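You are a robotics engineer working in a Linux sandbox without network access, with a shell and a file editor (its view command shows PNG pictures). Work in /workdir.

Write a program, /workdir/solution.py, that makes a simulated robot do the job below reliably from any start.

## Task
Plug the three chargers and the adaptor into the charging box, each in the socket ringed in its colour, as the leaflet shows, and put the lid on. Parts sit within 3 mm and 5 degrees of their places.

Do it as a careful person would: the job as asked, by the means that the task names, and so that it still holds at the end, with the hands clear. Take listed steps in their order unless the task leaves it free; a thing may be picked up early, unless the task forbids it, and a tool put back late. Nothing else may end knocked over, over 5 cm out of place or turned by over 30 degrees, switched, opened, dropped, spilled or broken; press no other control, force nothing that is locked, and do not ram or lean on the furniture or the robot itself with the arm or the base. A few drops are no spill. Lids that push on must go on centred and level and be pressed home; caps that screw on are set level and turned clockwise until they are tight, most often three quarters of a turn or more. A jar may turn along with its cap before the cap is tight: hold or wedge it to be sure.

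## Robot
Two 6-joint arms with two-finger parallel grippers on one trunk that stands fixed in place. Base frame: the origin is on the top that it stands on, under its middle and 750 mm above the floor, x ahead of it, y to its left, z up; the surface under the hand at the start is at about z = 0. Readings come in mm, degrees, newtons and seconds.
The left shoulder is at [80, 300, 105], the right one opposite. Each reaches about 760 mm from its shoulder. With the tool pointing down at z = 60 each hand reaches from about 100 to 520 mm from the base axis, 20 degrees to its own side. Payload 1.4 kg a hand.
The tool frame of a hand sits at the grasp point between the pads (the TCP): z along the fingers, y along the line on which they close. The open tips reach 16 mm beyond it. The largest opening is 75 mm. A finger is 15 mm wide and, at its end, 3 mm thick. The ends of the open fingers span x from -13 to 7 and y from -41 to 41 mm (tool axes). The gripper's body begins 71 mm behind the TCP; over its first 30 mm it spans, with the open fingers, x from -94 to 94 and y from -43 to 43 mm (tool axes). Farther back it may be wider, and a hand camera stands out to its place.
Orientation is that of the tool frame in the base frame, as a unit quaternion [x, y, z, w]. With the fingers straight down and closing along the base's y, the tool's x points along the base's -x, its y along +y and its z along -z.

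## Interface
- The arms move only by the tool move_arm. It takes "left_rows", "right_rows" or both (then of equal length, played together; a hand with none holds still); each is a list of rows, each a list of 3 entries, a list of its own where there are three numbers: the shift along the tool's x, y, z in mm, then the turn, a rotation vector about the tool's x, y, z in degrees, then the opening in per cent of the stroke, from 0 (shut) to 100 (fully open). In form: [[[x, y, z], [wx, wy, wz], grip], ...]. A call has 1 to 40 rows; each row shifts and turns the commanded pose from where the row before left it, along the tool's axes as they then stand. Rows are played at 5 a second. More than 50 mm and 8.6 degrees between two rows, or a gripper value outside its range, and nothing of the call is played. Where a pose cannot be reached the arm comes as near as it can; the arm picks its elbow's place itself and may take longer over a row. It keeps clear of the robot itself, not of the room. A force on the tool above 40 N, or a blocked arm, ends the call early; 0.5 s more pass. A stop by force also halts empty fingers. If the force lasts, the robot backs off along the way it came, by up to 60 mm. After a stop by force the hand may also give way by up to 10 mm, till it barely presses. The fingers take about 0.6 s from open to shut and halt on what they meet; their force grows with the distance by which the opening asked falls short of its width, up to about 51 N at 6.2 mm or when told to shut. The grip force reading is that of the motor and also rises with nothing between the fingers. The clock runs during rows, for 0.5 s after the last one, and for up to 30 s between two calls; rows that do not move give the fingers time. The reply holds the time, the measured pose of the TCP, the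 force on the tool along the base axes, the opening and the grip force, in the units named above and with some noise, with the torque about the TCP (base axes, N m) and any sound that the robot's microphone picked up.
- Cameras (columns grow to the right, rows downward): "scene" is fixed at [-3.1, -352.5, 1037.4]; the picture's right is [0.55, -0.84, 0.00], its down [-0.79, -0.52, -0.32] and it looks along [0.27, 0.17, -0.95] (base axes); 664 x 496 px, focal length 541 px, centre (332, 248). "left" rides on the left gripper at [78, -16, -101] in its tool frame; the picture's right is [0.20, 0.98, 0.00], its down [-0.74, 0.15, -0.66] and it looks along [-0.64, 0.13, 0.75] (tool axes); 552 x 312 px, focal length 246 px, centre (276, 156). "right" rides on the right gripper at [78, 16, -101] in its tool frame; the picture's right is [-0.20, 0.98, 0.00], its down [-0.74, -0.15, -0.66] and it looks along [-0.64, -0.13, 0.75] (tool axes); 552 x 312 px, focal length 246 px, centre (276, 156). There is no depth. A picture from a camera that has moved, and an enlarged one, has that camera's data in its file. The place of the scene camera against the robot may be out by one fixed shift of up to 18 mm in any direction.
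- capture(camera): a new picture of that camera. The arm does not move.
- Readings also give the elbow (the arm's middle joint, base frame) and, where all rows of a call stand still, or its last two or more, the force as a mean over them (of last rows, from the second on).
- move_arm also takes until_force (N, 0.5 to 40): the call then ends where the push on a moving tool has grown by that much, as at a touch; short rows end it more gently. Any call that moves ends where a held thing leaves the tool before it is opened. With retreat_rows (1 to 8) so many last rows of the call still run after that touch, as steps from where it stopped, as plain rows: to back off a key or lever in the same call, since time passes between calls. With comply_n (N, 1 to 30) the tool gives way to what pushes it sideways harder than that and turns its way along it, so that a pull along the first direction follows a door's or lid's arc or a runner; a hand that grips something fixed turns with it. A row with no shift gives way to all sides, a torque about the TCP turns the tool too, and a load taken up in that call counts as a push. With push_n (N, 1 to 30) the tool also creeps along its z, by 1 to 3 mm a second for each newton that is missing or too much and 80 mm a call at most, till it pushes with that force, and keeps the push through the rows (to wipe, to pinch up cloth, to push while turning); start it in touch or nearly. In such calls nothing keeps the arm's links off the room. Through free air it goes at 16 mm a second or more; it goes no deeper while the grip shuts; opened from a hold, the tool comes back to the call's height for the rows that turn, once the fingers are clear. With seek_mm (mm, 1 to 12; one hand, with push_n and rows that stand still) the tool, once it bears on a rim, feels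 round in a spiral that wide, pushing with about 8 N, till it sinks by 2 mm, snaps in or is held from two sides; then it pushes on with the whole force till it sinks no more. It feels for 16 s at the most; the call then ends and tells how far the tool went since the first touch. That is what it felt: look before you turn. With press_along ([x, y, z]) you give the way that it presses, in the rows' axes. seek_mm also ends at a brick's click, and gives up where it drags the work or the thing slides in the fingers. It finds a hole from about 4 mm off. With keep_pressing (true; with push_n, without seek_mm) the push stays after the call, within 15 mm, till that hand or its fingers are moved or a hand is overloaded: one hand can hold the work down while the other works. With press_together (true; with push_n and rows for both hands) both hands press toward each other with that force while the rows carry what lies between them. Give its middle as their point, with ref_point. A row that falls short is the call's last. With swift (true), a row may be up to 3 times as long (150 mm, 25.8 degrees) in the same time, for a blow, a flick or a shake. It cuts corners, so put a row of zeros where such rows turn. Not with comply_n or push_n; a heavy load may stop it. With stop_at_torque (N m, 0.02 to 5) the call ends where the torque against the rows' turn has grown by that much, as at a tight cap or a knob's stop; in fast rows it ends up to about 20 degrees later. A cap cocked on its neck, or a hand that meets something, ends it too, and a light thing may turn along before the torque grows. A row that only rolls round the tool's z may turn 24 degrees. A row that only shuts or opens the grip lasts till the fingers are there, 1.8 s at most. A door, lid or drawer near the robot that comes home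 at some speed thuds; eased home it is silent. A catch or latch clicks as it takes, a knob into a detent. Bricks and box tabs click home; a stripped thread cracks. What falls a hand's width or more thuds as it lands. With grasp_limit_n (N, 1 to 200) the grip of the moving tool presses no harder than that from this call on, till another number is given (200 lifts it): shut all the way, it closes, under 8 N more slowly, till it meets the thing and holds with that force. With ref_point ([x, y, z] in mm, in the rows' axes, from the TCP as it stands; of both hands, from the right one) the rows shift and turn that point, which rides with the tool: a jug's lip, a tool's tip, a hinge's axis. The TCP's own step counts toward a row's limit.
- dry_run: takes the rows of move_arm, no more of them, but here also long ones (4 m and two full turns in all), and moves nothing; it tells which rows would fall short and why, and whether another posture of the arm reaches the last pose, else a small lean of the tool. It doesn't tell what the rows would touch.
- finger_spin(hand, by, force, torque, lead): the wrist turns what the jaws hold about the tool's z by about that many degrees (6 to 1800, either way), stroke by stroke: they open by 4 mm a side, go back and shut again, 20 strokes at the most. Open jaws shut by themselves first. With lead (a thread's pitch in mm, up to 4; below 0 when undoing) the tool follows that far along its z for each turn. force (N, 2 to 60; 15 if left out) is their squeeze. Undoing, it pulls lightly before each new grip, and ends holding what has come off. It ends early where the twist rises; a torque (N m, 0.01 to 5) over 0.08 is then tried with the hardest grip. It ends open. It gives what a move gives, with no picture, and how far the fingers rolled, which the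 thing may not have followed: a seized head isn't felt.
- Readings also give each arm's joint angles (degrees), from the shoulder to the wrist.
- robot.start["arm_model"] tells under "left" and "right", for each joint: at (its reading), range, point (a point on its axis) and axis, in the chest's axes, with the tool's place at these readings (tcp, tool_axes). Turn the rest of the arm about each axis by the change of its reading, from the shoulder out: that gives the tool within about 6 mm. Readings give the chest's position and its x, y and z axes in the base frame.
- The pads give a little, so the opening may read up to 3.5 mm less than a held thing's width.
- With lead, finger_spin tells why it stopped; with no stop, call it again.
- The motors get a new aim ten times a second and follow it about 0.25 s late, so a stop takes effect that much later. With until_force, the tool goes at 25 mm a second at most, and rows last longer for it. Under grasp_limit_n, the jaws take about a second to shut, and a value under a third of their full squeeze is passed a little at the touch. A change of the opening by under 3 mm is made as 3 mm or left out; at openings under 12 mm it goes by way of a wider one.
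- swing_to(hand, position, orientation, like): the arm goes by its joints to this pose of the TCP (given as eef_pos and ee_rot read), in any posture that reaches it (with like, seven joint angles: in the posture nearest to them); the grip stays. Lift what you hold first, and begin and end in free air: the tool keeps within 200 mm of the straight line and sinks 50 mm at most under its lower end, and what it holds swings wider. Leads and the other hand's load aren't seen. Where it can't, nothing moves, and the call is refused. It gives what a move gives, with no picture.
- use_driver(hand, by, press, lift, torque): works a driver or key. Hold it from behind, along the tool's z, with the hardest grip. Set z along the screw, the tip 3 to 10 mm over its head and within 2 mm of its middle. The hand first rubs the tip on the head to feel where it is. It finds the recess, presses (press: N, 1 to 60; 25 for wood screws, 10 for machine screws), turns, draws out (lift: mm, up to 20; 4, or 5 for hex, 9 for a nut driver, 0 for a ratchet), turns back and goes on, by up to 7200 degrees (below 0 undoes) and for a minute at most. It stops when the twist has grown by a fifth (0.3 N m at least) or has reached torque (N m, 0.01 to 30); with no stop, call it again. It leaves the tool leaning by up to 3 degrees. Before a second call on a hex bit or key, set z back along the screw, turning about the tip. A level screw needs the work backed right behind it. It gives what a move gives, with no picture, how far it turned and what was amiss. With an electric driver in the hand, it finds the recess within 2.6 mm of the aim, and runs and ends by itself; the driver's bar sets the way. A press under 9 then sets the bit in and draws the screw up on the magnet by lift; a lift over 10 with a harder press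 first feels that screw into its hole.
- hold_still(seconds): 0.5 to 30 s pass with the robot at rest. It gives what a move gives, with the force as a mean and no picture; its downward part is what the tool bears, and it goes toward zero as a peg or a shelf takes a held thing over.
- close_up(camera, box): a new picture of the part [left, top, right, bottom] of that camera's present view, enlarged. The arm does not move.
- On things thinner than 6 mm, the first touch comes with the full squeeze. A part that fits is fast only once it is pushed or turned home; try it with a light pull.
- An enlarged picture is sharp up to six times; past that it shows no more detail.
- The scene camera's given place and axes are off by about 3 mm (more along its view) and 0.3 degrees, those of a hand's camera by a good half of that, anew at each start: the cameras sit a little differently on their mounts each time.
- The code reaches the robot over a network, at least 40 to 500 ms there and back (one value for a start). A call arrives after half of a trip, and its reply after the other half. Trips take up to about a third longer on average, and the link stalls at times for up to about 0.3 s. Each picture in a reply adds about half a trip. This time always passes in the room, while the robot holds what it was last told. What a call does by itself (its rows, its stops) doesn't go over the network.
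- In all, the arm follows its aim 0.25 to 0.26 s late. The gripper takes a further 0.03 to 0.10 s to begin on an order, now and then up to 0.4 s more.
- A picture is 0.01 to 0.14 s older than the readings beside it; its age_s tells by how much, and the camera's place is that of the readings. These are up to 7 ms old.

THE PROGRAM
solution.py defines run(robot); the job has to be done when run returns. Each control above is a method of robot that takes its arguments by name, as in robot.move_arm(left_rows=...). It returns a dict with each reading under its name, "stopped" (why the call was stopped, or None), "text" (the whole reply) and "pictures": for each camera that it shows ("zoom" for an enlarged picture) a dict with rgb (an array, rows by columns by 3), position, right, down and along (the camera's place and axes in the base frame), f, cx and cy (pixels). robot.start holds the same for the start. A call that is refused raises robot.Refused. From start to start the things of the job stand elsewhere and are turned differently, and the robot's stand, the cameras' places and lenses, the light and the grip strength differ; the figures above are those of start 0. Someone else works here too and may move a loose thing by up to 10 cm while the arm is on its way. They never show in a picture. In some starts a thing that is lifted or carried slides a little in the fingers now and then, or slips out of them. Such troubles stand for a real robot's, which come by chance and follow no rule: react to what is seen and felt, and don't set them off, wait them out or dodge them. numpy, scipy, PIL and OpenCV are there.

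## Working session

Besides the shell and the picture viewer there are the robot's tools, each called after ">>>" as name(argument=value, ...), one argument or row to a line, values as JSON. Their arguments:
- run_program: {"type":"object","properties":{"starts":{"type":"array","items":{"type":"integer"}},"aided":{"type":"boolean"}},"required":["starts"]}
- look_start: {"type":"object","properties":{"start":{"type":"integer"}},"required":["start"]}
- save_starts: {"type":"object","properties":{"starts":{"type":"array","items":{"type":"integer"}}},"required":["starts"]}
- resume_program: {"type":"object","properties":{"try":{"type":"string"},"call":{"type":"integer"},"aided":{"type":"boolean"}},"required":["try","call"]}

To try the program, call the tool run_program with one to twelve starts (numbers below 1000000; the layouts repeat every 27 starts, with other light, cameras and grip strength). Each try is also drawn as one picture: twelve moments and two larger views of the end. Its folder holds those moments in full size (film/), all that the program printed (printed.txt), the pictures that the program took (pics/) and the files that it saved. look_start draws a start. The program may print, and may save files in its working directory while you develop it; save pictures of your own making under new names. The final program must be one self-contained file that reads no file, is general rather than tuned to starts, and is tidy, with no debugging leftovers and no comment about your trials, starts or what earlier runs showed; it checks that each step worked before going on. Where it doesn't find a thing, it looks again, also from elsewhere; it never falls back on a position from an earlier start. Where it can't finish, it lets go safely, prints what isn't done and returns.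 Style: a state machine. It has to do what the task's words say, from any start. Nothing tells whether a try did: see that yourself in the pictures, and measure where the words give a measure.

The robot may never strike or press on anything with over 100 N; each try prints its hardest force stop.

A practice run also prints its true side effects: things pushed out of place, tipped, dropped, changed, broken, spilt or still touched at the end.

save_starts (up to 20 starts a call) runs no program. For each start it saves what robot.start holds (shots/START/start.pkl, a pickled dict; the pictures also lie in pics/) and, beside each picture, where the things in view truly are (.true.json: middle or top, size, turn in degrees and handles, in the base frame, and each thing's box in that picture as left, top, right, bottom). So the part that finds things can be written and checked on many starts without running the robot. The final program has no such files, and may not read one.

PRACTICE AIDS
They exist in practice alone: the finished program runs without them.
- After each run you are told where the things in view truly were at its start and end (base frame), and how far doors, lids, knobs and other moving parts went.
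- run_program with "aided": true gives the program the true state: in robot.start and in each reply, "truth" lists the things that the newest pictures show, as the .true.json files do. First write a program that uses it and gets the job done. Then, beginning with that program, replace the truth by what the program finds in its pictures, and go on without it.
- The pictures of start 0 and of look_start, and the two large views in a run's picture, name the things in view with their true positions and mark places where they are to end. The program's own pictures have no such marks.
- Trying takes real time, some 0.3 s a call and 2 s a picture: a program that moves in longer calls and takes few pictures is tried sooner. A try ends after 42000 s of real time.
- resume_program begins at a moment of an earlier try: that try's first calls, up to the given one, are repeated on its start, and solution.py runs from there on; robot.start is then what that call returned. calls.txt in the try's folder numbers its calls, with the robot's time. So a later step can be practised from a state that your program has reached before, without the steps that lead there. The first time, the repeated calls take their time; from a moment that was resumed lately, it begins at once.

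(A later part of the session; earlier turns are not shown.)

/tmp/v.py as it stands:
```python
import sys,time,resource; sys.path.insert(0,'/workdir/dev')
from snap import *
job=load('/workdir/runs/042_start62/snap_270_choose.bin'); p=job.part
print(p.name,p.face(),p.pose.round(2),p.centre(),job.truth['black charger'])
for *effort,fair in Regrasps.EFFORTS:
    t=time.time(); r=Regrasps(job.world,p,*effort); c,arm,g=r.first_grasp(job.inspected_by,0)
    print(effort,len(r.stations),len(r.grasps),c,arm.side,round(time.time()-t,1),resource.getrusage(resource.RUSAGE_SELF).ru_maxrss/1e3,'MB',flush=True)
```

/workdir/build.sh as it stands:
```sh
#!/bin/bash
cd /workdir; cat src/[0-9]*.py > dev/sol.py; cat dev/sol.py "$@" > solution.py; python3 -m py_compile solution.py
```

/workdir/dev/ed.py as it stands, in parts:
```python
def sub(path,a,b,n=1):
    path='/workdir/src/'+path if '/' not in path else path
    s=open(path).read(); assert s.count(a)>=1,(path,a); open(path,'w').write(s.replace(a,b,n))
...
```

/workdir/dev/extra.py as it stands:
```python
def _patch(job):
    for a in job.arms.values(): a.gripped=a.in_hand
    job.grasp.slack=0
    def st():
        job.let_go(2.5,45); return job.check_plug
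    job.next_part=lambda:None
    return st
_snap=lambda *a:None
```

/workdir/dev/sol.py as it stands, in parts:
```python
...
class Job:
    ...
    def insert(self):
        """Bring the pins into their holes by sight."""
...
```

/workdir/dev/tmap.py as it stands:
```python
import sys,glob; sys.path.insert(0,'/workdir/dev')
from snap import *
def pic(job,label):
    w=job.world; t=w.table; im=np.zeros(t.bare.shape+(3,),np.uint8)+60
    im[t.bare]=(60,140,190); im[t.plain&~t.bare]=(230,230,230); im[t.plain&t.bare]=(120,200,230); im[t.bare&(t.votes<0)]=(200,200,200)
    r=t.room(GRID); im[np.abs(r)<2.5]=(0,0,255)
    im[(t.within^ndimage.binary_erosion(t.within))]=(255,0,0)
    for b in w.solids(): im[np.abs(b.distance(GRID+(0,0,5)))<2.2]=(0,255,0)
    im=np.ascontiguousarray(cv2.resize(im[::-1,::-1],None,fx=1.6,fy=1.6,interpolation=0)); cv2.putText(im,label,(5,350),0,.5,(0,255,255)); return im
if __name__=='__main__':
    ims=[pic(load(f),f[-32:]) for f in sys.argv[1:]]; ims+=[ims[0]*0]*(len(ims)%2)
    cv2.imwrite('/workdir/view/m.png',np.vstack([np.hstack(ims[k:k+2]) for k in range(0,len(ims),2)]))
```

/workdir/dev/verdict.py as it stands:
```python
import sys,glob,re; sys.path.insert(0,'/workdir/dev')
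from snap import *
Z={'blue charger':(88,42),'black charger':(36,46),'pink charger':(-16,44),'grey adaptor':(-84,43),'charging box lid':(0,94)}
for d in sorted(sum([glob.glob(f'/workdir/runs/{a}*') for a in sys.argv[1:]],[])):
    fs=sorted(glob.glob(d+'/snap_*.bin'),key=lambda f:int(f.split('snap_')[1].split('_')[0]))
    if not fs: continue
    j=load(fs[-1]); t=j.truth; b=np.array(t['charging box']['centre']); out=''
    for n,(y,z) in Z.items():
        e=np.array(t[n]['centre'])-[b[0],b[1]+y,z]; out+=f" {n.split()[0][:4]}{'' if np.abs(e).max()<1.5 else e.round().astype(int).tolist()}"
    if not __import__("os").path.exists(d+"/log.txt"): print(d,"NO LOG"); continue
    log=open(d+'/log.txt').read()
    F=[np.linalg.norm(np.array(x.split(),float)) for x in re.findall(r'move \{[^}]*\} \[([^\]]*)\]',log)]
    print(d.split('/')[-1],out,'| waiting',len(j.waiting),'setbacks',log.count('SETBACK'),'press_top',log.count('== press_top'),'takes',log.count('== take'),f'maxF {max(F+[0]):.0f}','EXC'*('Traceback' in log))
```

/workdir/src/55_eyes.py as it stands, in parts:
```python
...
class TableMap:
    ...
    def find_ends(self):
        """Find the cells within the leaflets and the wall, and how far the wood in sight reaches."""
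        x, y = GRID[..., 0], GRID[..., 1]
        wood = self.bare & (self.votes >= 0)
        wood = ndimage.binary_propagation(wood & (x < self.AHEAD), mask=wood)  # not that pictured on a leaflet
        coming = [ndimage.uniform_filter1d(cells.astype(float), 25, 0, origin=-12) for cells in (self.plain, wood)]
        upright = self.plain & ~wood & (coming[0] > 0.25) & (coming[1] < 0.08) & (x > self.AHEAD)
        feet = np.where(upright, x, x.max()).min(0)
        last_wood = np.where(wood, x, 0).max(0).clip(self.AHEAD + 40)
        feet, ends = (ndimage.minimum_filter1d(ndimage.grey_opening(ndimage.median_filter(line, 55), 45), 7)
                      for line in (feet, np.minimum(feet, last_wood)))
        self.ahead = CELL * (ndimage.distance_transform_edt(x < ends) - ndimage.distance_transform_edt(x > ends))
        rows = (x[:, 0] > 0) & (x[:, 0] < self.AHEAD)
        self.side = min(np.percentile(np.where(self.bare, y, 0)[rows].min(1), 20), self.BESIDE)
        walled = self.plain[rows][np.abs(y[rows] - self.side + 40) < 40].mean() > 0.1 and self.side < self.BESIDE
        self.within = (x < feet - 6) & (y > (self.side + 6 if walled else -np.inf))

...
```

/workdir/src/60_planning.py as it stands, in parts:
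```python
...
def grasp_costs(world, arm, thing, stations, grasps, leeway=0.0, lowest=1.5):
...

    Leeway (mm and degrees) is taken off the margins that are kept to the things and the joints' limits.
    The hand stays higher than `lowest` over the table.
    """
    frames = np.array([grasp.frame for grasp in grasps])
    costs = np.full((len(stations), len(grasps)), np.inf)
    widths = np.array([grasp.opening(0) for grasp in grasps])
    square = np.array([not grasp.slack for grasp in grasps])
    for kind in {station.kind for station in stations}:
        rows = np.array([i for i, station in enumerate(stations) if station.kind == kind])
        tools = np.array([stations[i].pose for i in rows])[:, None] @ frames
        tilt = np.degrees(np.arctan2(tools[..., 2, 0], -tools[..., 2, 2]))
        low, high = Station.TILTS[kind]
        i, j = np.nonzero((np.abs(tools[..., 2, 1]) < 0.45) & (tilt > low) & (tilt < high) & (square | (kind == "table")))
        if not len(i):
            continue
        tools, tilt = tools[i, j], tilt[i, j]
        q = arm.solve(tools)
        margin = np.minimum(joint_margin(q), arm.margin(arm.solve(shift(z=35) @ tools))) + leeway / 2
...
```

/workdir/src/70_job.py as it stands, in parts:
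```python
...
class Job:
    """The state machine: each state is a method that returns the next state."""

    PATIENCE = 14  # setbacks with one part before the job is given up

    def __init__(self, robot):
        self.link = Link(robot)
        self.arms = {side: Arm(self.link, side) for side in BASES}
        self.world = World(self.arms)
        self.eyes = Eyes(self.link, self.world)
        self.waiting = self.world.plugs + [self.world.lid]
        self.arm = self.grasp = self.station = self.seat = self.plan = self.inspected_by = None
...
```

```bash
cd /workdir && cat src/40_arm.py src/30_kinematics.py
```

```text
# ---------------------------------------------------------------- moving an arm

class Arm:
    """One arm: its calibrated kinematics, what it holds, and its moves."""

    # Doubt about the joints' zeros, the base's place and lean, and the camera's place.
    DOUBT = np.r_[np.radians([2.0] * 6), 10, 10, 4, np.radians([0.4, 0.4, 0.05]), 1.2, 1.2, 1.2]

    def __init__(self, link, side):
        self.link, self.side = link, side
        self.errors, self.sightings = np.zeros(len(self.DOUBT)), []
        self.opening = STROKE
        self.held = None
        self.gripped = self.in_hand = None  # the held thing's pose as it was taken, and as last seen
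        self.home = self.upright(50 if side == "left" else -20)
        self.aimed = self.joints()  # the command, as joint readings

    @staticmethod
    def upright(yaw):
        """Joint readings with the hand drawn in, high over the table."""
        return np.radians([yaw, -10, 8, 85, 0, 0])

    def reading(self, name):
        return self.link.readings[f"{self.side}_{name}"]

    def width(self):
        return float(self.reading("width"))

    def joints(self):
        read = pose(Rotation.from_quat(self.reading("ee_rot")).as_matrix(), self.reading("eef_pos"))
        return solve_joints(pose(None, -BASES[self.side]) @ read)

    def base(self, errors=None):
        return nudged(pose(None, BASES[self.side]), (self.errors if errors is None else errors)[6:12])

    def mount(self, errors=None):
        return pose(None, (self.errors if errors is None else errors)[12:]) @ camera_mount(self.side)

    def tool(self, q=None, errors=None):
        """Where the tool truly is at these joint readings."""
        errors = self.errors if errors is None else errors
        return self.base(errors) @ link_frames((self.joints() if q is None else q) + errors[:6])[3]

    def solve(self, tool):
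        return solve_joints(inverse(self.base()) @ tool) - self.errors[:6]

    def forget(self):
        self.errors, self.sightings = np.zeros(len(self.DOUBT)), []

    def calibrate(self, camera):
        """Refit the arm's errors, given where its camera truly is now."""
        self.sightings.append((self.joints(), camera))
        q = np.array([joints for joints, _ in self.sightings])
        seen = np.array([where for _, where in self.sightings])

        def misfit(scaled):
            errors = scaled * self.DOUBT
            tools, true = self.tool(q, errors), seen @ inverse(self.mount(errors))
            turns = Rotation.from_matrix(true[:, :3, :3] @ np.swapaxes(tools[:, :3, :3], 1, 2))
            misses = np.c_[(true - tools)[:, :3, 3] / 1.0, np.degrees(turns.as_rotvec()) / 0.3]
            return np.r_[(misses / (1 + misses ** 2 / 9) ** 0.25).ravel(), scaled]

        self.errors = least_squares(misfit, self.errors / self.DOUBT).x * self.DOUBT

    def balls(self, q, opening):
        """Centres (n, m, 3) and radii (m) of the balls of hand and links; the links come last."""
        *links, tool = [self.base() @ frame for frame in link_frames(np.atleast_2d(q) + self.errors[:6])]
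        parts = [(tool, hand_balls(self.side, opening))] + list(zip(links[::-1], LINK_BALLS[::-1]))
        return (np.concatenate([carry(frame, balls[:, :3]) for frame, balls in parts], 1),
                np.concatenate([balls[:, 3] for _, balls in parts]))

    def load(self):
        """Points on what the hand holds, in the tool's frame, or None."""
        return None if self.held is None else carry(self.in_hand, self.held.surface())

    def grip_value(self):
        return float(np.clip(100 * self.opening / STROKE, 0, 100))

    def rows(self, path):
        """A path of joint readings as steps of the tool from the present command."""
        tools = link_frames(np.vstack([self.aimed, path]))[3]
        steps = inverse(tools[:-1]) @ tools[1:]
        turns = np.degrees(Rotation.from_matrix(steps[:, :3, :3]).as_rotvec())
        return [[step[:3, 3].round(3).tolist(), twist.round(3).tolist(), self.grip_value()]
                for step, twist in zip(steps, turns)]

    def play(self, path, **options):
        """Command a path of joint readings, one row each; returns why it stopped early, or None."""
        rows = self.rows(path)
        for first in range(0, len(rows), 40):
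            stopped = self.link.move(self.side, rows[first:first + 40], **options)
            self.aimed = self.joints() if stopped else path[:first + 40][-1]
            if stopped:
                return stopped
        return None

    def go(self, path):
        """Move through free air along a path that begins where the arm is."""
        stopped = self.play(np.vstack([in_rows([self.aimed, self.joints()])[:-1], path]))
        self.aimed = self.joints()
        if stopped:
            raise (Setback if "left the tool" in stopped else Blocked)(f"the {self.side} arm was {stopped}")

    def set_opening(self, opening):
        self.opening = min(opening, STROKE)
        self.play([self.aimed] * 3)

    def line(self, goal, pace=20.0, **options):
        """Move the command straight on by as much as the tool lacks of a pose, by pace mm a row."""
        distance, angle = gap(self.tool(), goal)
        count = math.ceil(max(distance / pace, angle / 6, 1))
        start, step = self.tool(self.aimed), offset(self.tool(), goal)
        path = self.solve(np.array([nudged(start, step * k / count) for k in range(1, count + 1)]))
        if joint_margin(path[-1]) < -4 or np.isnan(path).any():
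            raise Setback(f"the {self.side} arm cannot reach its aim")
        stopped = self.play(np.vstack([path, path[-1]]), **options)
        if gap(self.tool(self.aimed), self.tool())[0] > 16 and np.linalg.norm(self.reading("wrist_force")) < 4:
            self.aimed = self.joints()  # the robot has cut the command short
        return stopped

    def settle(self, goal, within=1.0, tries=4, pace=20.0):
        """Move to a pose and make up for the joints' friction, which is worst in height."""
        for _ in range(tries):
            miss = offset(self.tool(), goal)
            if np.linalg.norm(miss * (1, 1, 0.4, 40, 40, 60)) < within:
                break
            stopped = self.line(goal, pace)
            if stopped:
                raise Setback(f"the {self.side} arm was stopped: {stopped}")
        if gap(self.tool(), goal)[0] > 9:
            raise Setback(f"the {self.side} arm stays short of its aim")

    def sink(self, goal):
        """Go down to a pose; returns whether the tool got near it without meeting anything."""
        for _ in range(2):
            if self.line(goal, 5, until_force=14):
                return False
            if self.tool()[2, 3] < goal[2, 3] + 11:
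                return True
            if self.push() > 5:
                return False
        return False

    def margin(self, q):
        """How far joint readings lie inside what the arm can and may do, in degrees or mm."""
        return np.minimum(joint_margin(q), leave_to_go(self.side, np.nan_to_num(q)))

    def headroom(self, tool, most):
        """How far, up to `most`, the tool can rise straight from a pose."""
        heights = np.linspace(most, min(most, 30), 10)
        fine = self.margin(self.solve(np.array([shift(z=height) @ tool for height in heights]))) > 0.5
        return heights[fine.argmax() if fine.any() else -1]

    def allows(self, goals):
        """Ask the robot to which of these joint readings it would go."""
        lead_in = np.linspace(self.aimed, goals[0], 7)[1:-1]
        return self.link.in_reach(self.side, self.rows(np.vstack([lead_in, goals])))[len(lead_in):]

    def steer(self, q, rows):
        """Move the command evenly to joint readings, whether or not the tool can follow."""
        rows = max(rows, len(in_rows([self.aimed, q])))
        return self.play(np.vstack([np.linspace(self.aimed, q, rows + 1)[1:], q, q]))

    def relax(self):
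        """Take back what was commanded beyond where the tool has got to."""
        self.steer(self.joints(), 2)

    def push(self):
        """The force with which the tool bears down."""
        return float(self.reading("wrist_force")[2])


class Link:
    """The calls to the robot, its newest readings, and what it has heard."""

    def __init__(self, robot):
        self.robot, self.sounds = robot, ""
        self.readings = {name: value for name, value in robot.start.items() if name != "pictures"}

    def move(self, side, rows, **options):
        try:
            reply = self.robot.move_arm(**{f"{side}_rows": rows}, **options)
        except self.robot.Refused as refusal:
            raise Setback(f"a move was refused: {refusal}") from None
        self.readings.update(reply)
        self.sounds += "".join(line for line in reply["text"].splitlines() if line.startswith("heard"))
        return reply["stopped"]

    def in_reach(self, side, rows):
        """For each row, whether the robot would get there."""
        try:
            short = re.search(r"short: row ([\d, ]+)", self.robot.dry_run(**{f"{side}_rows": rows})["text"])
        except self.robot.Refused as refusal:
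            raise Setback(f"a dry run was refused: {refusal}") from None
        numbers = re.findall(r"\d+", short[1]) if short else []
        return np.array([str(k + 1) not in numbers for k in range(len(rows))])

    def picture(self, camera, box=None):
        if box is None:
            return self.robot.capture(camera=camera)["pictures"][camera]
        return self.robot.close_up(camera=camera, box=box)["pictures"]["zoom"]


# ---------------------------------------------------------------- an arm's shape

BASES = {"left": np.array([60.0, 300.0, 0.0]), "right": np.array([60.0, -300.0, 0.0])}
SHOULDER, UPPER_ARM, FOREARM, WRIST = (20.0, 105.0), 264.0, (245.0, 60.0), 74.0
FLANGE = turn("y", 90) @ shift(44.0, 0, 166.3)
JOINT_LIMITS = np.radians([[-140, 140], [-80, 110], [-66, 85], [-88, 88], [-72, 72], [-118, 118]])
STIFFNESS = np.array([80, 80, 80, 10, 10, 10]) * 1e3  # of the joints, N mm a radian
STROKE = 75.0
FINGER_BACK = ([-75, -56, -50, -32, 16], [-96, -96, -75, -48, -6])  # tool z, x of the slanted edge
FINGER_THICKNESS = ([-75, -52, -12, 16], [21, 21, 7, 3])
FINGER_FRONT, FINGER_TIP = 7.0, 16.0


def camera_mount(side):
    s = 1 if side == "right" else -1
    axes = [[-0.203 * s, 0.9792, 0], [-0.7385, -0.153 * s, -0.6567], [-0.643, -0.1333 * s, 0.7542]]
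    return pose(Rotation.from_matrix(np.array(axes).T).as_matrix(), (77.8, 16.05 * s, -101.35))


def link_frames(q):
    """Frames of upper arm, forearm, wrist and tool over the arm's base, for joints (..., 6)."""
    q = np.moveaxis(np.asarray(q, float), -1, 0)
    upper = spin(2, q[0]) @ shift(SHOULDER[0], 0, SHOULDER[1]) @ spin(1, q[1])
    fore = upper @ shift(z=UPPER_ARM) @ spin(1, q[2])
    wrist = fore @ shift(FOREARM[0], 0, FOREARM[1]) @ spin(1, q[3])
    return upper, fore, wrist, wrist @ shift(WRIST) @ spin(2, q[4]) @ spin(0, q[5]) @ FLANGE


def solve_joints(tool):
    """Joints for tool poses (..., 4, 4) over the arm's base; NaN beyond its length."""
    hub = tool @ inverse(FLANGE)
    yaw = np.arctan2(hub[..., 1, 3], hub[..., 0, 3])
    hub = spin(2, -yaw) @ hub
    pitch = np.arctan2(-hub[..., 2, 0], hub[..., 0, 0])
    out = hub[..., 0, 3] - SHOULDER[0] - WRIST * np.cos(pitch)
    up = hub[..., 2, 3] - SHOULDER[1] + WRIST * np.sin(pitch)
    span = np.hypot(out, up)
    cosine = (UPPER_ARM ** 2 + span ** 2 - math.hypot(*FOREARM) ** 2) / (2 * UPPER_ARM * span)
    lean = np.arctan2(out, up) - np.arccos(np.where(np.abs(cosine) <= 1, cosine, np.nan))
    slope = np.arctan2(UPPER_ARM * np.cos(lean) - up, out - UPPER_ARM * np.sin(lean))
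    slope = slope + math.atan2(FOREARM[1], FOREARM[0])
    return np.stack([yaw, lean, slope - lean, pitch - slope,
                     np.arcsin(np.clip(hub[..., 1, 0], -1, 1)),
                     np.arctan2(-hub[..., 1, 2], hub[..., 1, 1])], -1)


def joint_margin(q):
    """Degrees to the nearest joint limit; negative where the joints cannot be had."""
    margin = np.minimum(q - JOINT_LIMITS[:, 0], JOINT_LIMITS[:, 1] - q).min(-1)
    return np.degrees(np.nan_to_num(margin, nan=-1.0))


def push_lead(q, point):
    """How far joints (..., 6) must be led for each newton that a point of the tool bears straight down.

    The joints are springs of unlike stiffness: a command that merely lies deeper would tip the tool.
    """
    nearby = np.asarray(q)[..., None, :] + 1e-4 * np.vstack([np.zeros(6), np.eye(6)])
    heights = link_frames(nearby)[3][..., 2, :] @ np.r_[point, 1]
    return (heights[..., :1] - heights[..., 1:]) / 1e-4 / STIFFNESS


def in_rows(corners):
    """A path of joint readings cut into rows, with a short rest at each corner."""
    rows = []
    for a, b in zip(corners[:-1], corners[1:]):
        tools = link_frames(np.linspace(a, b, 9))[3]
        distance, angle = np.max([gap(s, t) for s, t in zip(tools[:-1], tools[1:])], 0) * 8
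        count = math.ceil(max(distance / 35, angle / 7.5, 1e-6))
        rows += list(np.linspace(a, b, count + 1)[1:]) + [b] * (count > 1)
    return np.array(rows + [corners[-1]])


def hand_balls(side, opening):
    """Balls (x, y, z, radius) that fill the hand, swollen by the doubt about its turn."""
    balls = []
    for z in (14, 9, 3, -4, -12, -21, -31, -42, -54, -64):
        radius = np.interp(z, *FINGER_THICKNESS) / 2
        low, high = np.interp(z, *FINGER_BACK) + radius, FINGER_FRONT - radius
        for x in np.linspace(low, high, int((high - low) / (3 + radius)) + 2):
            balls += [(x, s * (opening / 2 + radius), z, radius) for s in (-1, 1)]
    balls += [(x, y, -80, 17) for x in np.linspace(-82, -7, 4) for y in (-30, -10, 10, 30)]
    balls += [(-44, 0, -110, 31), (-44, 0, -140, 31), (-44, 0, -170, 36), (-86, 0, -104, 16)]
    lens = np.array([88, 18 if side == "right" else -18, -112])
    balls += [(*((1 - t) * np.array([-15, 0, -126]) + t * lens), 7) for t in np.linspace(0.15, 0.8, 6)]
    balls = np.array(balls + [(*lens, 17)], float)
    balls[:, 3] += 0.025 * np.linalg.norm(balls[:, :3], axis=1)
    return balls


LINK_BALLS = (np.array([(0, 0, z, 42) for z in np.linspace(40, UPPER_ARM, 6)]),
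              np.array([(x, 0, FOREARM[1], 38) for x in np.linspace(45, FOREARM[0], 6)]),
              np.array([(40, 0, 20, 42), (68, 0, 44, 44)]))


def leave_to_go(side, q):
    """By how many mm the robot, which keeps a hand off its own body, allows joint readings (..., 6)."""
    balls = [(x, s * y, z, radius) for s in (-1, 1)
             for x, y, z, radius in ((-8, 34, -19, 47), (-4, 51, -64, 43), (-55, 29, -63, 64))]
    balls = np.array(balls + [(83, 18 if side == "right" else -18, -118, 44)], float)
    upper, _, _, tool = link_frames(q)
    centres = carry(tool, balls[:, :3]) + BASES[side]
    body = [Block(base - (11, 79, 100), base + (11, 79, 54)) for base in BASES.values()] + [Post(np.eye(4), 10, 900)]
    distances = [block.distance(centres) for block in body]
    distances.append(Post(np.eye(4), 18.5, UPPER_ARM).distance(carry(inverse(upper) @ tool, balls[:, :3])))
    return (np.min(distances, 0) - balls[:, 3]).min(-1)


def finger_outlines(opening, margin=1.5):
    """Corner points of convex pieces that cover the fingers and the palm in a picture."""
    pieces = []
    for s in (-1, 1):
        for levels in ((FINGER_TIP + margin, -12), (-12, -32, -52, -75)):
            pieces.append(np.array([
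                (x, s * (opening / 2 + y), z) for z in levels
                for x in (FINGER_FRONT + margin, np.interp(z, *FINGER_BACK) - margin)
                for y in (-margin, np.interp(z, *FINGER_THICKNESS) + margin)]))
    return pieces + [Block((-96, -60, -75), (FINGER_FRONT, 60, -62)).corners()]
```

```bash
cd /workdir && grep -E '^\[(46[7-9]|47[0-9]|48[6-9]|49[0-9])\]' runs/042_start74/log.txt | cut -c1-170; grep -E '^\[(39[6-9]|40[0-9]|41[4-9]|42[0-3])\]' runs/042_start69/log.txt | cut -c1-170;  grep -E '^\[(20[0-9]|21[0-4])\]' runs/042_start47/log.txt | cut -c1-170
```

```text
[467] == take grey left w40 tilt -26 q[-70.  48. -39.  70.  23. -69.] t=934 real=1166
[470]   fit grey m0.74 sh0.83 st0.90 li0.89 ha0.02 pin18/0.70 moved [0.7 0.3 0.3] [-0.3  0.1  0.1] err [-1.   0.3  1.1]
[473]    settle 3 [-0.4  0.1 -0.3] [0.1 0.2 0. ]
[474]    move {'until_force': 14} [ 1.1 -3.6  1.3] [ 0.1 -0.1  0. ] []
[475]   fit grey m0.73 sh0.81 st0.90 li0.92 ha0.07 pin21/0.70 moved [2.3 0.2 1. ] [-0.1  0.3  0.3] err [1.4 0.5 2. ]
[477] !! SETBACK the left arm stays short of its aim
[477] == withdraw  t=954 real=1175
[486] == take grey left w40 tilt -30 q[-71.  48. -39.  70.  27. -70.] t=967 real=1192
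[489]   fit grey m0.73 sh0.78 st0.91 li0.89 ha0.02 pin10/0.61 moved [-1.2 -1.7  1.5] [-0.7  0.2 -0. ] err [-1.8 -0.2  1.9]
[493]    settle 4 [ 0.7 -0.9  0.7] [-0.4 -0.2 -0. ]
[494]    move {'until_force': 14} [ 1.4 -3.7  0. ] [0.1 0.  0. ] []
[495]   fit grey m0.69 sh0.76 st0.89 li0.86 ha0.06 pin17/0.70 moved [ 0.5 -0.5  0.6] [-0.2 -0.2  0.4] err [-1.4 -0.5  2.5]
[495]    settle 0 [ 0.6 -0.3 -0.4] [-0.3 -0.4  0.5]
[498]   held grey m0.68 sh0.86 st0.82 li0.89 ha0.00 pin22/0.85 moved [-0.4 -0.1  0.1] [-0.5 -0.  -0. ] err [-1.6  0.   2.6] true [277.0, -152.0, 67.0] 0
[498] == bring  t=990 real=1208
[499] == insert socket [269.  13.  34.] tilt -30 q[-50.   5.  24.  36. -19.  35.] t=990 real=1211
[396] == take grey left w40 tilt -26 q[-70.  46. -35.  71.  24. -67.] t=751 real=968
[399]   fit grey m0.73 sh0.83 st0.89 li0.89 ha0.02 pin17/0.72 moved [2.3 0.8 1.8] [-0.1  0.1 -0.1] err [1.4 0.4 2.8]
[401]    settle 2 [ 0.4 -0.6 -0.9] [0.1 0.  0.1]
[402]    move {'until_force': 14} [ 0.7 -3.9  1.5] [0.2 0.  0.1] []
[403]   fit grey m0.70 sh0.81 st0.87 li0.91 ha0.09 pin21/0.71 moved [-0.3 -1.1  0.2] [-0.1  0.4  0.3] err [ 1.1 -0.6  2.9]
[405] !! SETBACK the left arm stays short of its aim
[405] == withdraw  t=769 real=980
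[409] == choose  t=775 real=984
[409] == inspect  t=775 real=985
[414] == take grey left w40 tilt -26 q[-70.  46. -35.  70.  23. -67.] t=782 real=995
[417]   fit grey m0.71 sh0.83 st0.88 li0.88 ha0.02 pin17/0.83 moved [-1.3 -0.9  2.5] [-0.4 -0.  -0.6] err [-0.9 -0.7  3.7]
[418]    settle 1 [-0.5  0.6  0.1] [-0.3 -0.  -0.1]
[419]    move {'until_force': 14} [ 1.1 -3.9  0.2] [0.1 0.1 0.2] []
[420]   fit grey m0.70 sh0.80 st0.89 li0.91 ha0.10 pin21/0.72 moved [ 1.9 -0.1 -0.7] [0.2 0.4 0.3] err [ 1.  -0.8  3. ]
[422]    settle 2 [ 0.2  1.3 -6.8] [0.4 0.3 0.2]
[200] == insert socket [272. 116.  35.] tilt -18 q[ 65.  42. -30.  68. -17.  60.] t=372 real=499
[202]   held black m0.60 sh0.71 st0.76 li0.97 ha0.00 pin3/0.00 moved [ 1.3  0.  -2.2] [-0.3 -0.   0.1] err [-0.2 -0.1  1.1] true [274.0, 116.0, 117.0] 6
[202]   held black m0.69 sh0.70 st0.85 li0.96 ha0.00 pin1/0.00 moved [ 2.3  0.1 -2.6] [-0.2 -2.   0. ] err [ 0.4 -0.1  0.7] true [274.0, 116.0, 117.0] 6
[202]   fit box m0.64 sh0.55 st0.90 li0.92 moved [-2.9  0.3  0.7] [0.1 0.9 0.1] err [-0.3  0.1  0.7]
[203] !! SETBACK the right arm cannot reach its aim
[203] == withdraw  t=381 real=509
[208]   held black m0.70 sh0.70 st0.85 li0.98 ha0.00 pin1/0.00 moved [ 0.  -0.1  0.1] [-0.1 -0.  -0.2] err [ 0.9 -0.5  1.3] true [275.0, 113.0, 107.0] 7
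[208] == choose  t=386 real=516
[208] == bring  t=386 real=516
[209] == insert socket [270. 116.  35.] tilt -15 q[ 64.  44. -34.  71. -14.  60.] t=386 real=522
[211]   held black m0.69 sh0.70 st0.86 li0.95 ha0.00 pin1/0.00 moved [-0.  -0.1  0. ] [-0.2 -0.1 -0.1] err [ 1.8 -0.9 -0. ] true [266.0, 119.0, 113.0] 4
[211]   fit box m0.69 sh0.61 st0.91 li0.92 moved [ 1.5 -0.7 -0. ] [-0.1 -0.4 -0.1] err [ 1.2 -0.7  0.7]
[212]    settle 1 [-0.4  0.8 -0.3] [-0.  -0.1  0.5]
[214]    settle 2 [-0.6  0.2  6. ] [ 0.7 -0.2 -0.1]
```

```bash
cd /workdir && python3 - <<'EOF'
import sys; sys.path.insert(0,'dev')
from ed import *
sub('60_planning.py','''    for kind in {station.kind for station in stations}:
        rows = np.array([i for i, station in enumerate(stations) if station.kind == kind])
        tools =''','''    batches = itertools.groupby(range(len(stations)), lambda i: (stations[i].kind, i * len(grasps) // 20000))
    for (kind, _), batch in batches:
        rows = np.array(list(batch))
        tools =''')
sub('55_eyes.py','''        walled = self.plain[rows][np.abs(y[rows] - self.side + 40) < 40].mean() > 0.1 and self.side < self.BESIDE
''','''        beyond = self.plain[rows][np.abs(y[rows] - self.side + 40) < 40]
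        walled = beyond.sum() > 0.1 * beyond.size and self.side < self.BESIDE
''')
EOF
./build.sh dev/tail.py; python3 /tmp/v.py; python3 dev/tmap.py runs/042_start53/snap_0*_survey.bin runs/042_start53/snap_*choose.bin 2>&1 | tail -1;  ls runs/042_start53/*.bin | head -5; python3 dev/tmap.py $(ls runs/042_start53/*.bin | head -4)
```

```text
black top [[   0.9   -0.5    0.   301.5]
 [  -0.5   -0.9    0.  -295.5]
 [   0.    -0.    -1.    41.5]
 [   0.     0.     0.     1. ]] [ 302.1 -295.    20.5] {'name': 'black charger', 'centre': [301.0, -299.0, 33.0], 'size': [40.0, 34.0, 61.0], 'yaw': 153.0, 'tilt': 171, 'foot_top_z': [0.0, 66.0]}
[False, 0.0, False] 32 488 inf left 1.1 178.568 MB
[True, 0.0, False] 608 488 inf left 4.5 187.028 MB
[True, 3.0, False] 608 1568 15.161844063817464 right 16.3 209.364 MB
[True, 1.5, True] 608 1648 16.099782787045775 right 17.5 213.772 MB
runs/042_start53/snap_000_begin.bin
runs/042_start53/snap_005_survey.bin
runs/042_start53/snap_032_choose.bin
runs/042_start53/snap_032_inspect.bin
runs/042_start53/snap_050_choose.bin
```

View /workdir/view/m.png

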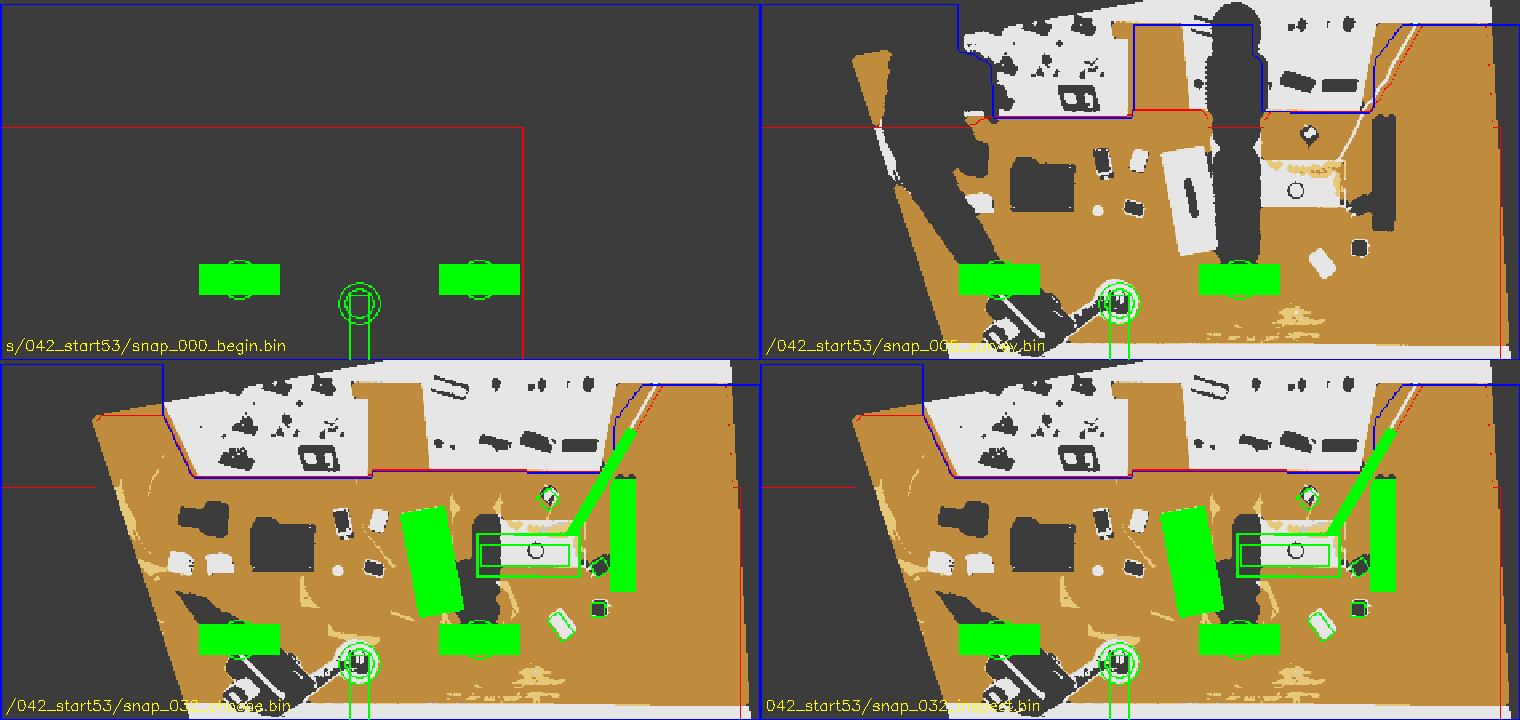

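```bash
cd /workdir && cat dev/resume.sh; dev/resume.sh runs/042_start62/snap_270_choose.bin; tail -3 runs/042_start62/calls.txt
```

```text
#!/bin/bash
# usage: dev/resume.sh runs/010_start1/snap_048_insert.bin [extra.py] -> builds solution.py that resumes from this snapshot
cd /workdir; echo "_SNAP='$(base64 -w0 $1)'" > /tmp/snap.py; shift; ./build.sh dev/tail.py dev/upgrade.py /tmp/snap.py "$@"
268 410.4 s move_arm
269 410.4 s close_up
270 410.6 s close_up
```

>>> resume_program(
  try="042_start62",
  call=270,
  aided=true,
)

```text
start 62: the program ran to its end; ended at 1625 s after 597 calls; force stops 0; side effects: none; picture: runs/043_start62/film.png
truly, at the start (base frame, mm): blue charger middle [409.0, -161.0, 13.0], turned 0.0 degrees; black charger middle [393.0, -442.0, 17.0], turned -68.0 degrees; pink charger middle [146.0, -245.0, 14.0], turned 59.0 degrees; grey adaptor middle [201.0, -463.0, 20.0], turned -35.0 degrees; charging box lid middle [264.0, 123.0, 18.0], turned 7.0 degrees; camera body middle [337.0, 334.0, 18.0], turned -78.0 degrees; battery cover middle [350.0, 250.0, 8.0], turned -105.0 degrees; charger holder middle [320.0, -355.0, 14.0], turned -90.0 degrees; charging box cord middle [543.0, -348.0, 21.0]; camera battery middle [230.0, 260.0, 14.0], turned -15.0 degrees; steel thumb nut middle [225.0, 350.0, 8.0], turned 90.0 degrees; charging box middle [270.0, -120.0, 41.0], turned -90.0 degrees; leaflet middle [559.0, 490.0, 133.0], turned -90.0 degrees; leaflet middle [596.0, -100.0, 133.0], turned -90.0 degrees; charging box plug middle [687.0, -420.0, 160.0], turned -90.0 degrees
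truly, at the end (base frame, mm): blue charger middle [270.0, -32.0, 42.0], turned 90.0 degrees; black charger middle [270.0, -84.0, 46.0], turned -90.0 degrees; charging box lid middle [270.0, -120.0, 94.0], turned 90.0 degrees; charger holder middle [320.0, -355.0, 14.0], turned -90.0 degrees; steel thumb nut middle [225.0, 350.0, 8.0], turned 90.0 degrees; camera body middle [337.0, 334.0, 18.0], turned -78.0 degrees; camera battery middle [230.0, 260.0, 14.0], turned -15.0 degrees; charging box middle [270.0, -120.0, 41.0], turned -90.0 degrees; battery cover middle [350.0, 250.0, 8.0], turned -105.0 degrees; charging box cord middle [543.0, -348.0, 21.0]; leaflet middle [559.0, 490.0, 133.0], turned -90.0 degrees; charging box plug middle [687.0, -420.0, 160.0], turned -90.0 degrees; leaflet middle [596.0, -100.0, 133.0], turned -90.0 degrees
setback insert the right arm was stopped in row 8 (right hand): the held thing left the tool; the commanded pose is now the measured one; setback withdraw the black part has slipped out; setback set_down the right arm was stopped in row 7 (right hand): the held thing left the tool; the commanded pose is now the measured one; setback withdraw the black part has slipped out; setback take the right arm was stopped in row 5 (right hand): the held thing left the tool; the commanded pose is now the measured one; setback withdraw the pink part has slipped out;
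```

```bash
cd /workdir && python3 dev/verdict.py 043; grep -E '== (take|set_down|insert|cover|survey|scout|press)|SETBACK' runs/043_start62/log.txt | cut -c1-150; cat dev/slips.py | head -30
```

```text
043_start62  blue blac pink grey char | waiting 0 setbacks 6 press_top 2 takes 15 maxF 33 
[271] == take black right w40 tilt -52 q[-28.  -6.  49.  48.  51. -92.] t=410 real=34
[283] == set_down table [ 298. -510.   17.] tilt 39 q[-23.  39.   2.  74. -31. -45.] t=450 real=55
[295] == take black right w40 tilt -47 q[-64.  15.  27.  52.  46. -95.] t=476 real=73
[307] == set_down holder [ 320. -353.   27.] tilt 42 q[-38.  28.  16.  74.  30.  44.] t=492 real=85
[324] == take black right w40 tilt -14 q[-12.  -2.  31.  56. -15.  78.] t=516 real=109
[336] == insert socket [271. -83.  35.] tilt -14 q[46.  4. 23. 51. -9. 46.] t=531 real=121
[337] !! SETBACK the right arm was stopped in row 8 (right hand): the held thing left the tool; the commanded pose is now the measured one
[341] !! SETBACK the black part has slipped out
[346] == survey  t=546 real=127
[370] == take black right w40 tilt -12 q[ -0.   6.  29.  53. -12.  91.] t=596 real=190
[381] == set_down table [ 438. -450.   17.] tilt 0 q[-19.  35.  -8.  62.  -1. -49.] t=611 real=202
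[382] !! SETBACK the right arm was stopped in row 7 (right hand): the held thing left the tool; the commanded pose is now the measured one
[386] !! SETBACK the black part has slipped out
[391] == survey  t=628 real=209
[418] == scout  t=671 real=283
[430] == take black right w40 tilt -2 q[-2.  2. 36. 46. -1. 64.] t=731 real=387
[440] == set_down table [ 320. -460.   42.] tilt -5 q[-27.  15.  21.  52.   4. -57.] t=768 real=447
[443] == set_down table [ 320. -460.   42.] tilt 1 q[-25.  17.  18.  55.  -1. -54.] t=796 real=494
[455] == take black right w40 tilt -53 q[-53.   6.  39.  35.  51. -78.] t=856 real=546
[469] == set_down table [ 298. -510.   17.] tilt 36 q[-24.  36.   6.  69. -30. -48.] t=882 real=567
[480] == take black right w40 tilt -48 q[-65.  15.  27.  54.  46. -98.] t=908 real=590
[494] == set_down holder [ 409. -355.   26.] tilt 42 q[ 15.  30.  11.  61. -41. -69.] t=925 real=602
[499] == set_down holder [ 410. -353.   28.] tilt 43 q[ 16.  31.  10.  63. -41. -69.] t=935 real=612
[504] == set_down holder [ 425. -352.   29.] tilt 50 q[ 17.  37.   5.  65. -47. -64.] t=941 real=619
[509] == set_down holder [ 395. -355.   29.] tilt 41 q[ 17.  26.  15.  60. -40. -68.] t=947 real=626
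[526] == take black right w40 tilt -14 q[-10.  14.  14.  58. -14.  80.] t=976 real=650
[538] == insert socket [271. -83.  35.] tilt -13 q[46.  5. 19. 56. -9. 46.] t=990 real=661
[573] == press_top  t=1034 real=703
[619] == take pink right w36 tilt -3 q[ 48. -15.  52.  71.   4. -88.] t=1216 real=921
[627] !! SETBACK the right arm was stopped in row 5 (right hand): the held thing left the tool; the commanded pose is now the measured one
[631] !! SETBACK the pink part has slipped out
[636] == survey  t=1256 real=939
[649] == take pink right w36 tilt 24 q[-15.  -7.  54.  63.  12.  31.] t=1297 real=1005
[660] == set_down table [ 390. -444.   14.] tilt 24 q[-46.  29.   9.  58.  21.  74.] t=1319 real=1025
[671] == take pink right w36 tilt -47 q[ -42.   28.    9.   63.   45. -104.] t=1340 real=1049
[681] == set_down holder [ 409. -355.   29.] tilt 42 q[ 16.  30.  11.  61. -41. -68.] t=1357 real=1064
[701] == take pink right w36 tilt -14 q[ -9.  18.   7.  62. -15.  81.] t=1390 real=1103
[712] == insert socket [ 271. -135.   35.] tilt -14 q[39. -4. 30. 51. -9. 39.] t=1405 real=1118
[739] == press_top  t=1441 real=1162
[760] == take grey right w66 tilt 35 q[-80.  21.  27.  66.  22.  40.] t=1470 real=1183
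[771] == set_down holder [ 364. -355.   27.] tilt -55 q[ 12.  14.  25.  66. -53. 110.] t=1482 real=1191
[791] == take grey right w40 tilt -21 q[-12.  -3.  32.  39.   4. -11.] t=1513 real=1215
[805] == insert socket [ 271. -187.   35.] tilt -22 q[ 21. -12.  38.  55.  20. -68.] t=1530 real=1225
[837] == take lid right w12.0 tilt -12 q[ 65.  46. -32.  68. -10.  58.] t=1577 real=1262
[848] == cover rim [ 271. -119.   76.] tilt -13 q[ 42.  -2.  18.  64.  10. -47.] t=1589 real=1269
import sys,glob,re; sys.path.insert(0,'/workdir/dev')
from snap import *
N={'blue':'blue charger','black':'black charger','pink':'pink charger','grey':'grey adaptor','lid':'charging box lid'}
for d in sorted(sum([glob.glob(f'/workdir/runs/{a}*') for a in sys.argv[1:]],[])):
    try: log=open(d+'/log.txt').read()
    except: continue
    for m in re.finditer(r'\[(\d+)\] !! SETBACK.*left the tool',log):
        n=int(m[1]); j=load(f'{d}/snap_{n:03d}_withdraw.bin'); a=j.arm; p=a.held
        at=a.tool()@a.in_hand
        later=sorted([f for f in glob.glob(d+'/snap_*_inspect.bin') if int(f.split('snap_')[1].split('_')[0])>n],key=lambda f:int(f.split('snap_')[1].split('_')[0]))
        t=load(later[0]).truth[N[p.name]] if later else {}
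        print(d.split('/')[-1],p.name,'from',p.centre().round(),'at',carry(at,p.middle).round(),'ends',t.get('centre'),t.get('tilt'),'box',j.world.box.pose[:2,3].round())
```

```bash
cd /workdir && sed -i 's/PATIENCE = 14 /PATIENCE = 20 /' src/70_job.py && ./build.sh dev/tail.py && python3 dev/slips.py 038 039 040 041 042 043 2>&1 | cut -c1-200
```

```text
038_start1 grey from [ 447. -253.   45.] at [ 443. -253.  135.] ends [458.0, -252.0, 36.0] 0 box [269. -19.]
038_start10 grey from [ 305. -149.   48.] at [ 304. -149.   87.] ends [303.0, -150.0, 36.0] 0 box [270.  81.]
038_start15 blue from [383. 129.  13.] at [440. 178.  49.] ends [421.0, 178.0, 13.0] 90 box [270.  80.]
038_start15 grey from [ 301. -261.   19.] at [ 218. -226.   83.] ends [224.0, -217.0, 23.0] 90 box [271.  79.]
038_start7 black from [ 308. -153.   47.] at [310. -73. 160.] ends [307.0, -81.0, 17.0] 90 box [268.  82.]
039_start18 blue from [  92. -570.   16.] at [  93. -572.   47.] ends [97.0, -569.0, 13.0] 90 box [ 270. -320.]
039_start20 black from [119.  61.  18.] at [190.  -5. 132.] ends [92.0, 6.0, 17.0] 90 box [272.  79.]
039_start23 pink from [170.  77.  14.] at [182.  89. 135.] ends [137.0, 25.0, 35.0] 161 box [269.  80.]
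039_start25 grey from [ 367. -222.   45.] at [ 367. -224.   75.] ends [365.0, -220.0, 36.0] 0 box [230. -22.]
041_start27 pink from [  82. -102.   16.] at [141. -44.  57.] ends [138.0, -74.0, 14.0] 90 box [ 271. -121.]
042_start47 lid from [253. 301.  -0.] at [250. 300.  28.] ends [245.0, 300.0, 18.0] 0 box [269.  77.]
042_start54 black from [ 356. -397.   50.] at [ 353. -396.  106.] ends [355.0, -392.0, 39.0] 0 box [ 271. -119.]
042_start74 grey from [ 242. -284.   22.] at [ 236. -277.  111.] ends [268.0, -286.0, 20.0] 90 box [269.  80.]
043_start62 black from [ 320. -353.   48.] at [ 319. -351.  182.] ends [347.0, -303.0, 23.0] 103 box [ 271. -119.]
043_start62 black from [ 347. -293.   22.] at [ 355. -311.   94.] ends [327.0, -275.0, 31.0] 180 box [ 271. -119.]
043_start62 pink from [ 153. -249.   14.] at [ 153. -249.   48.] ends [143.0, -247.0, 14.0] 90 box [ 272. -119.]
```

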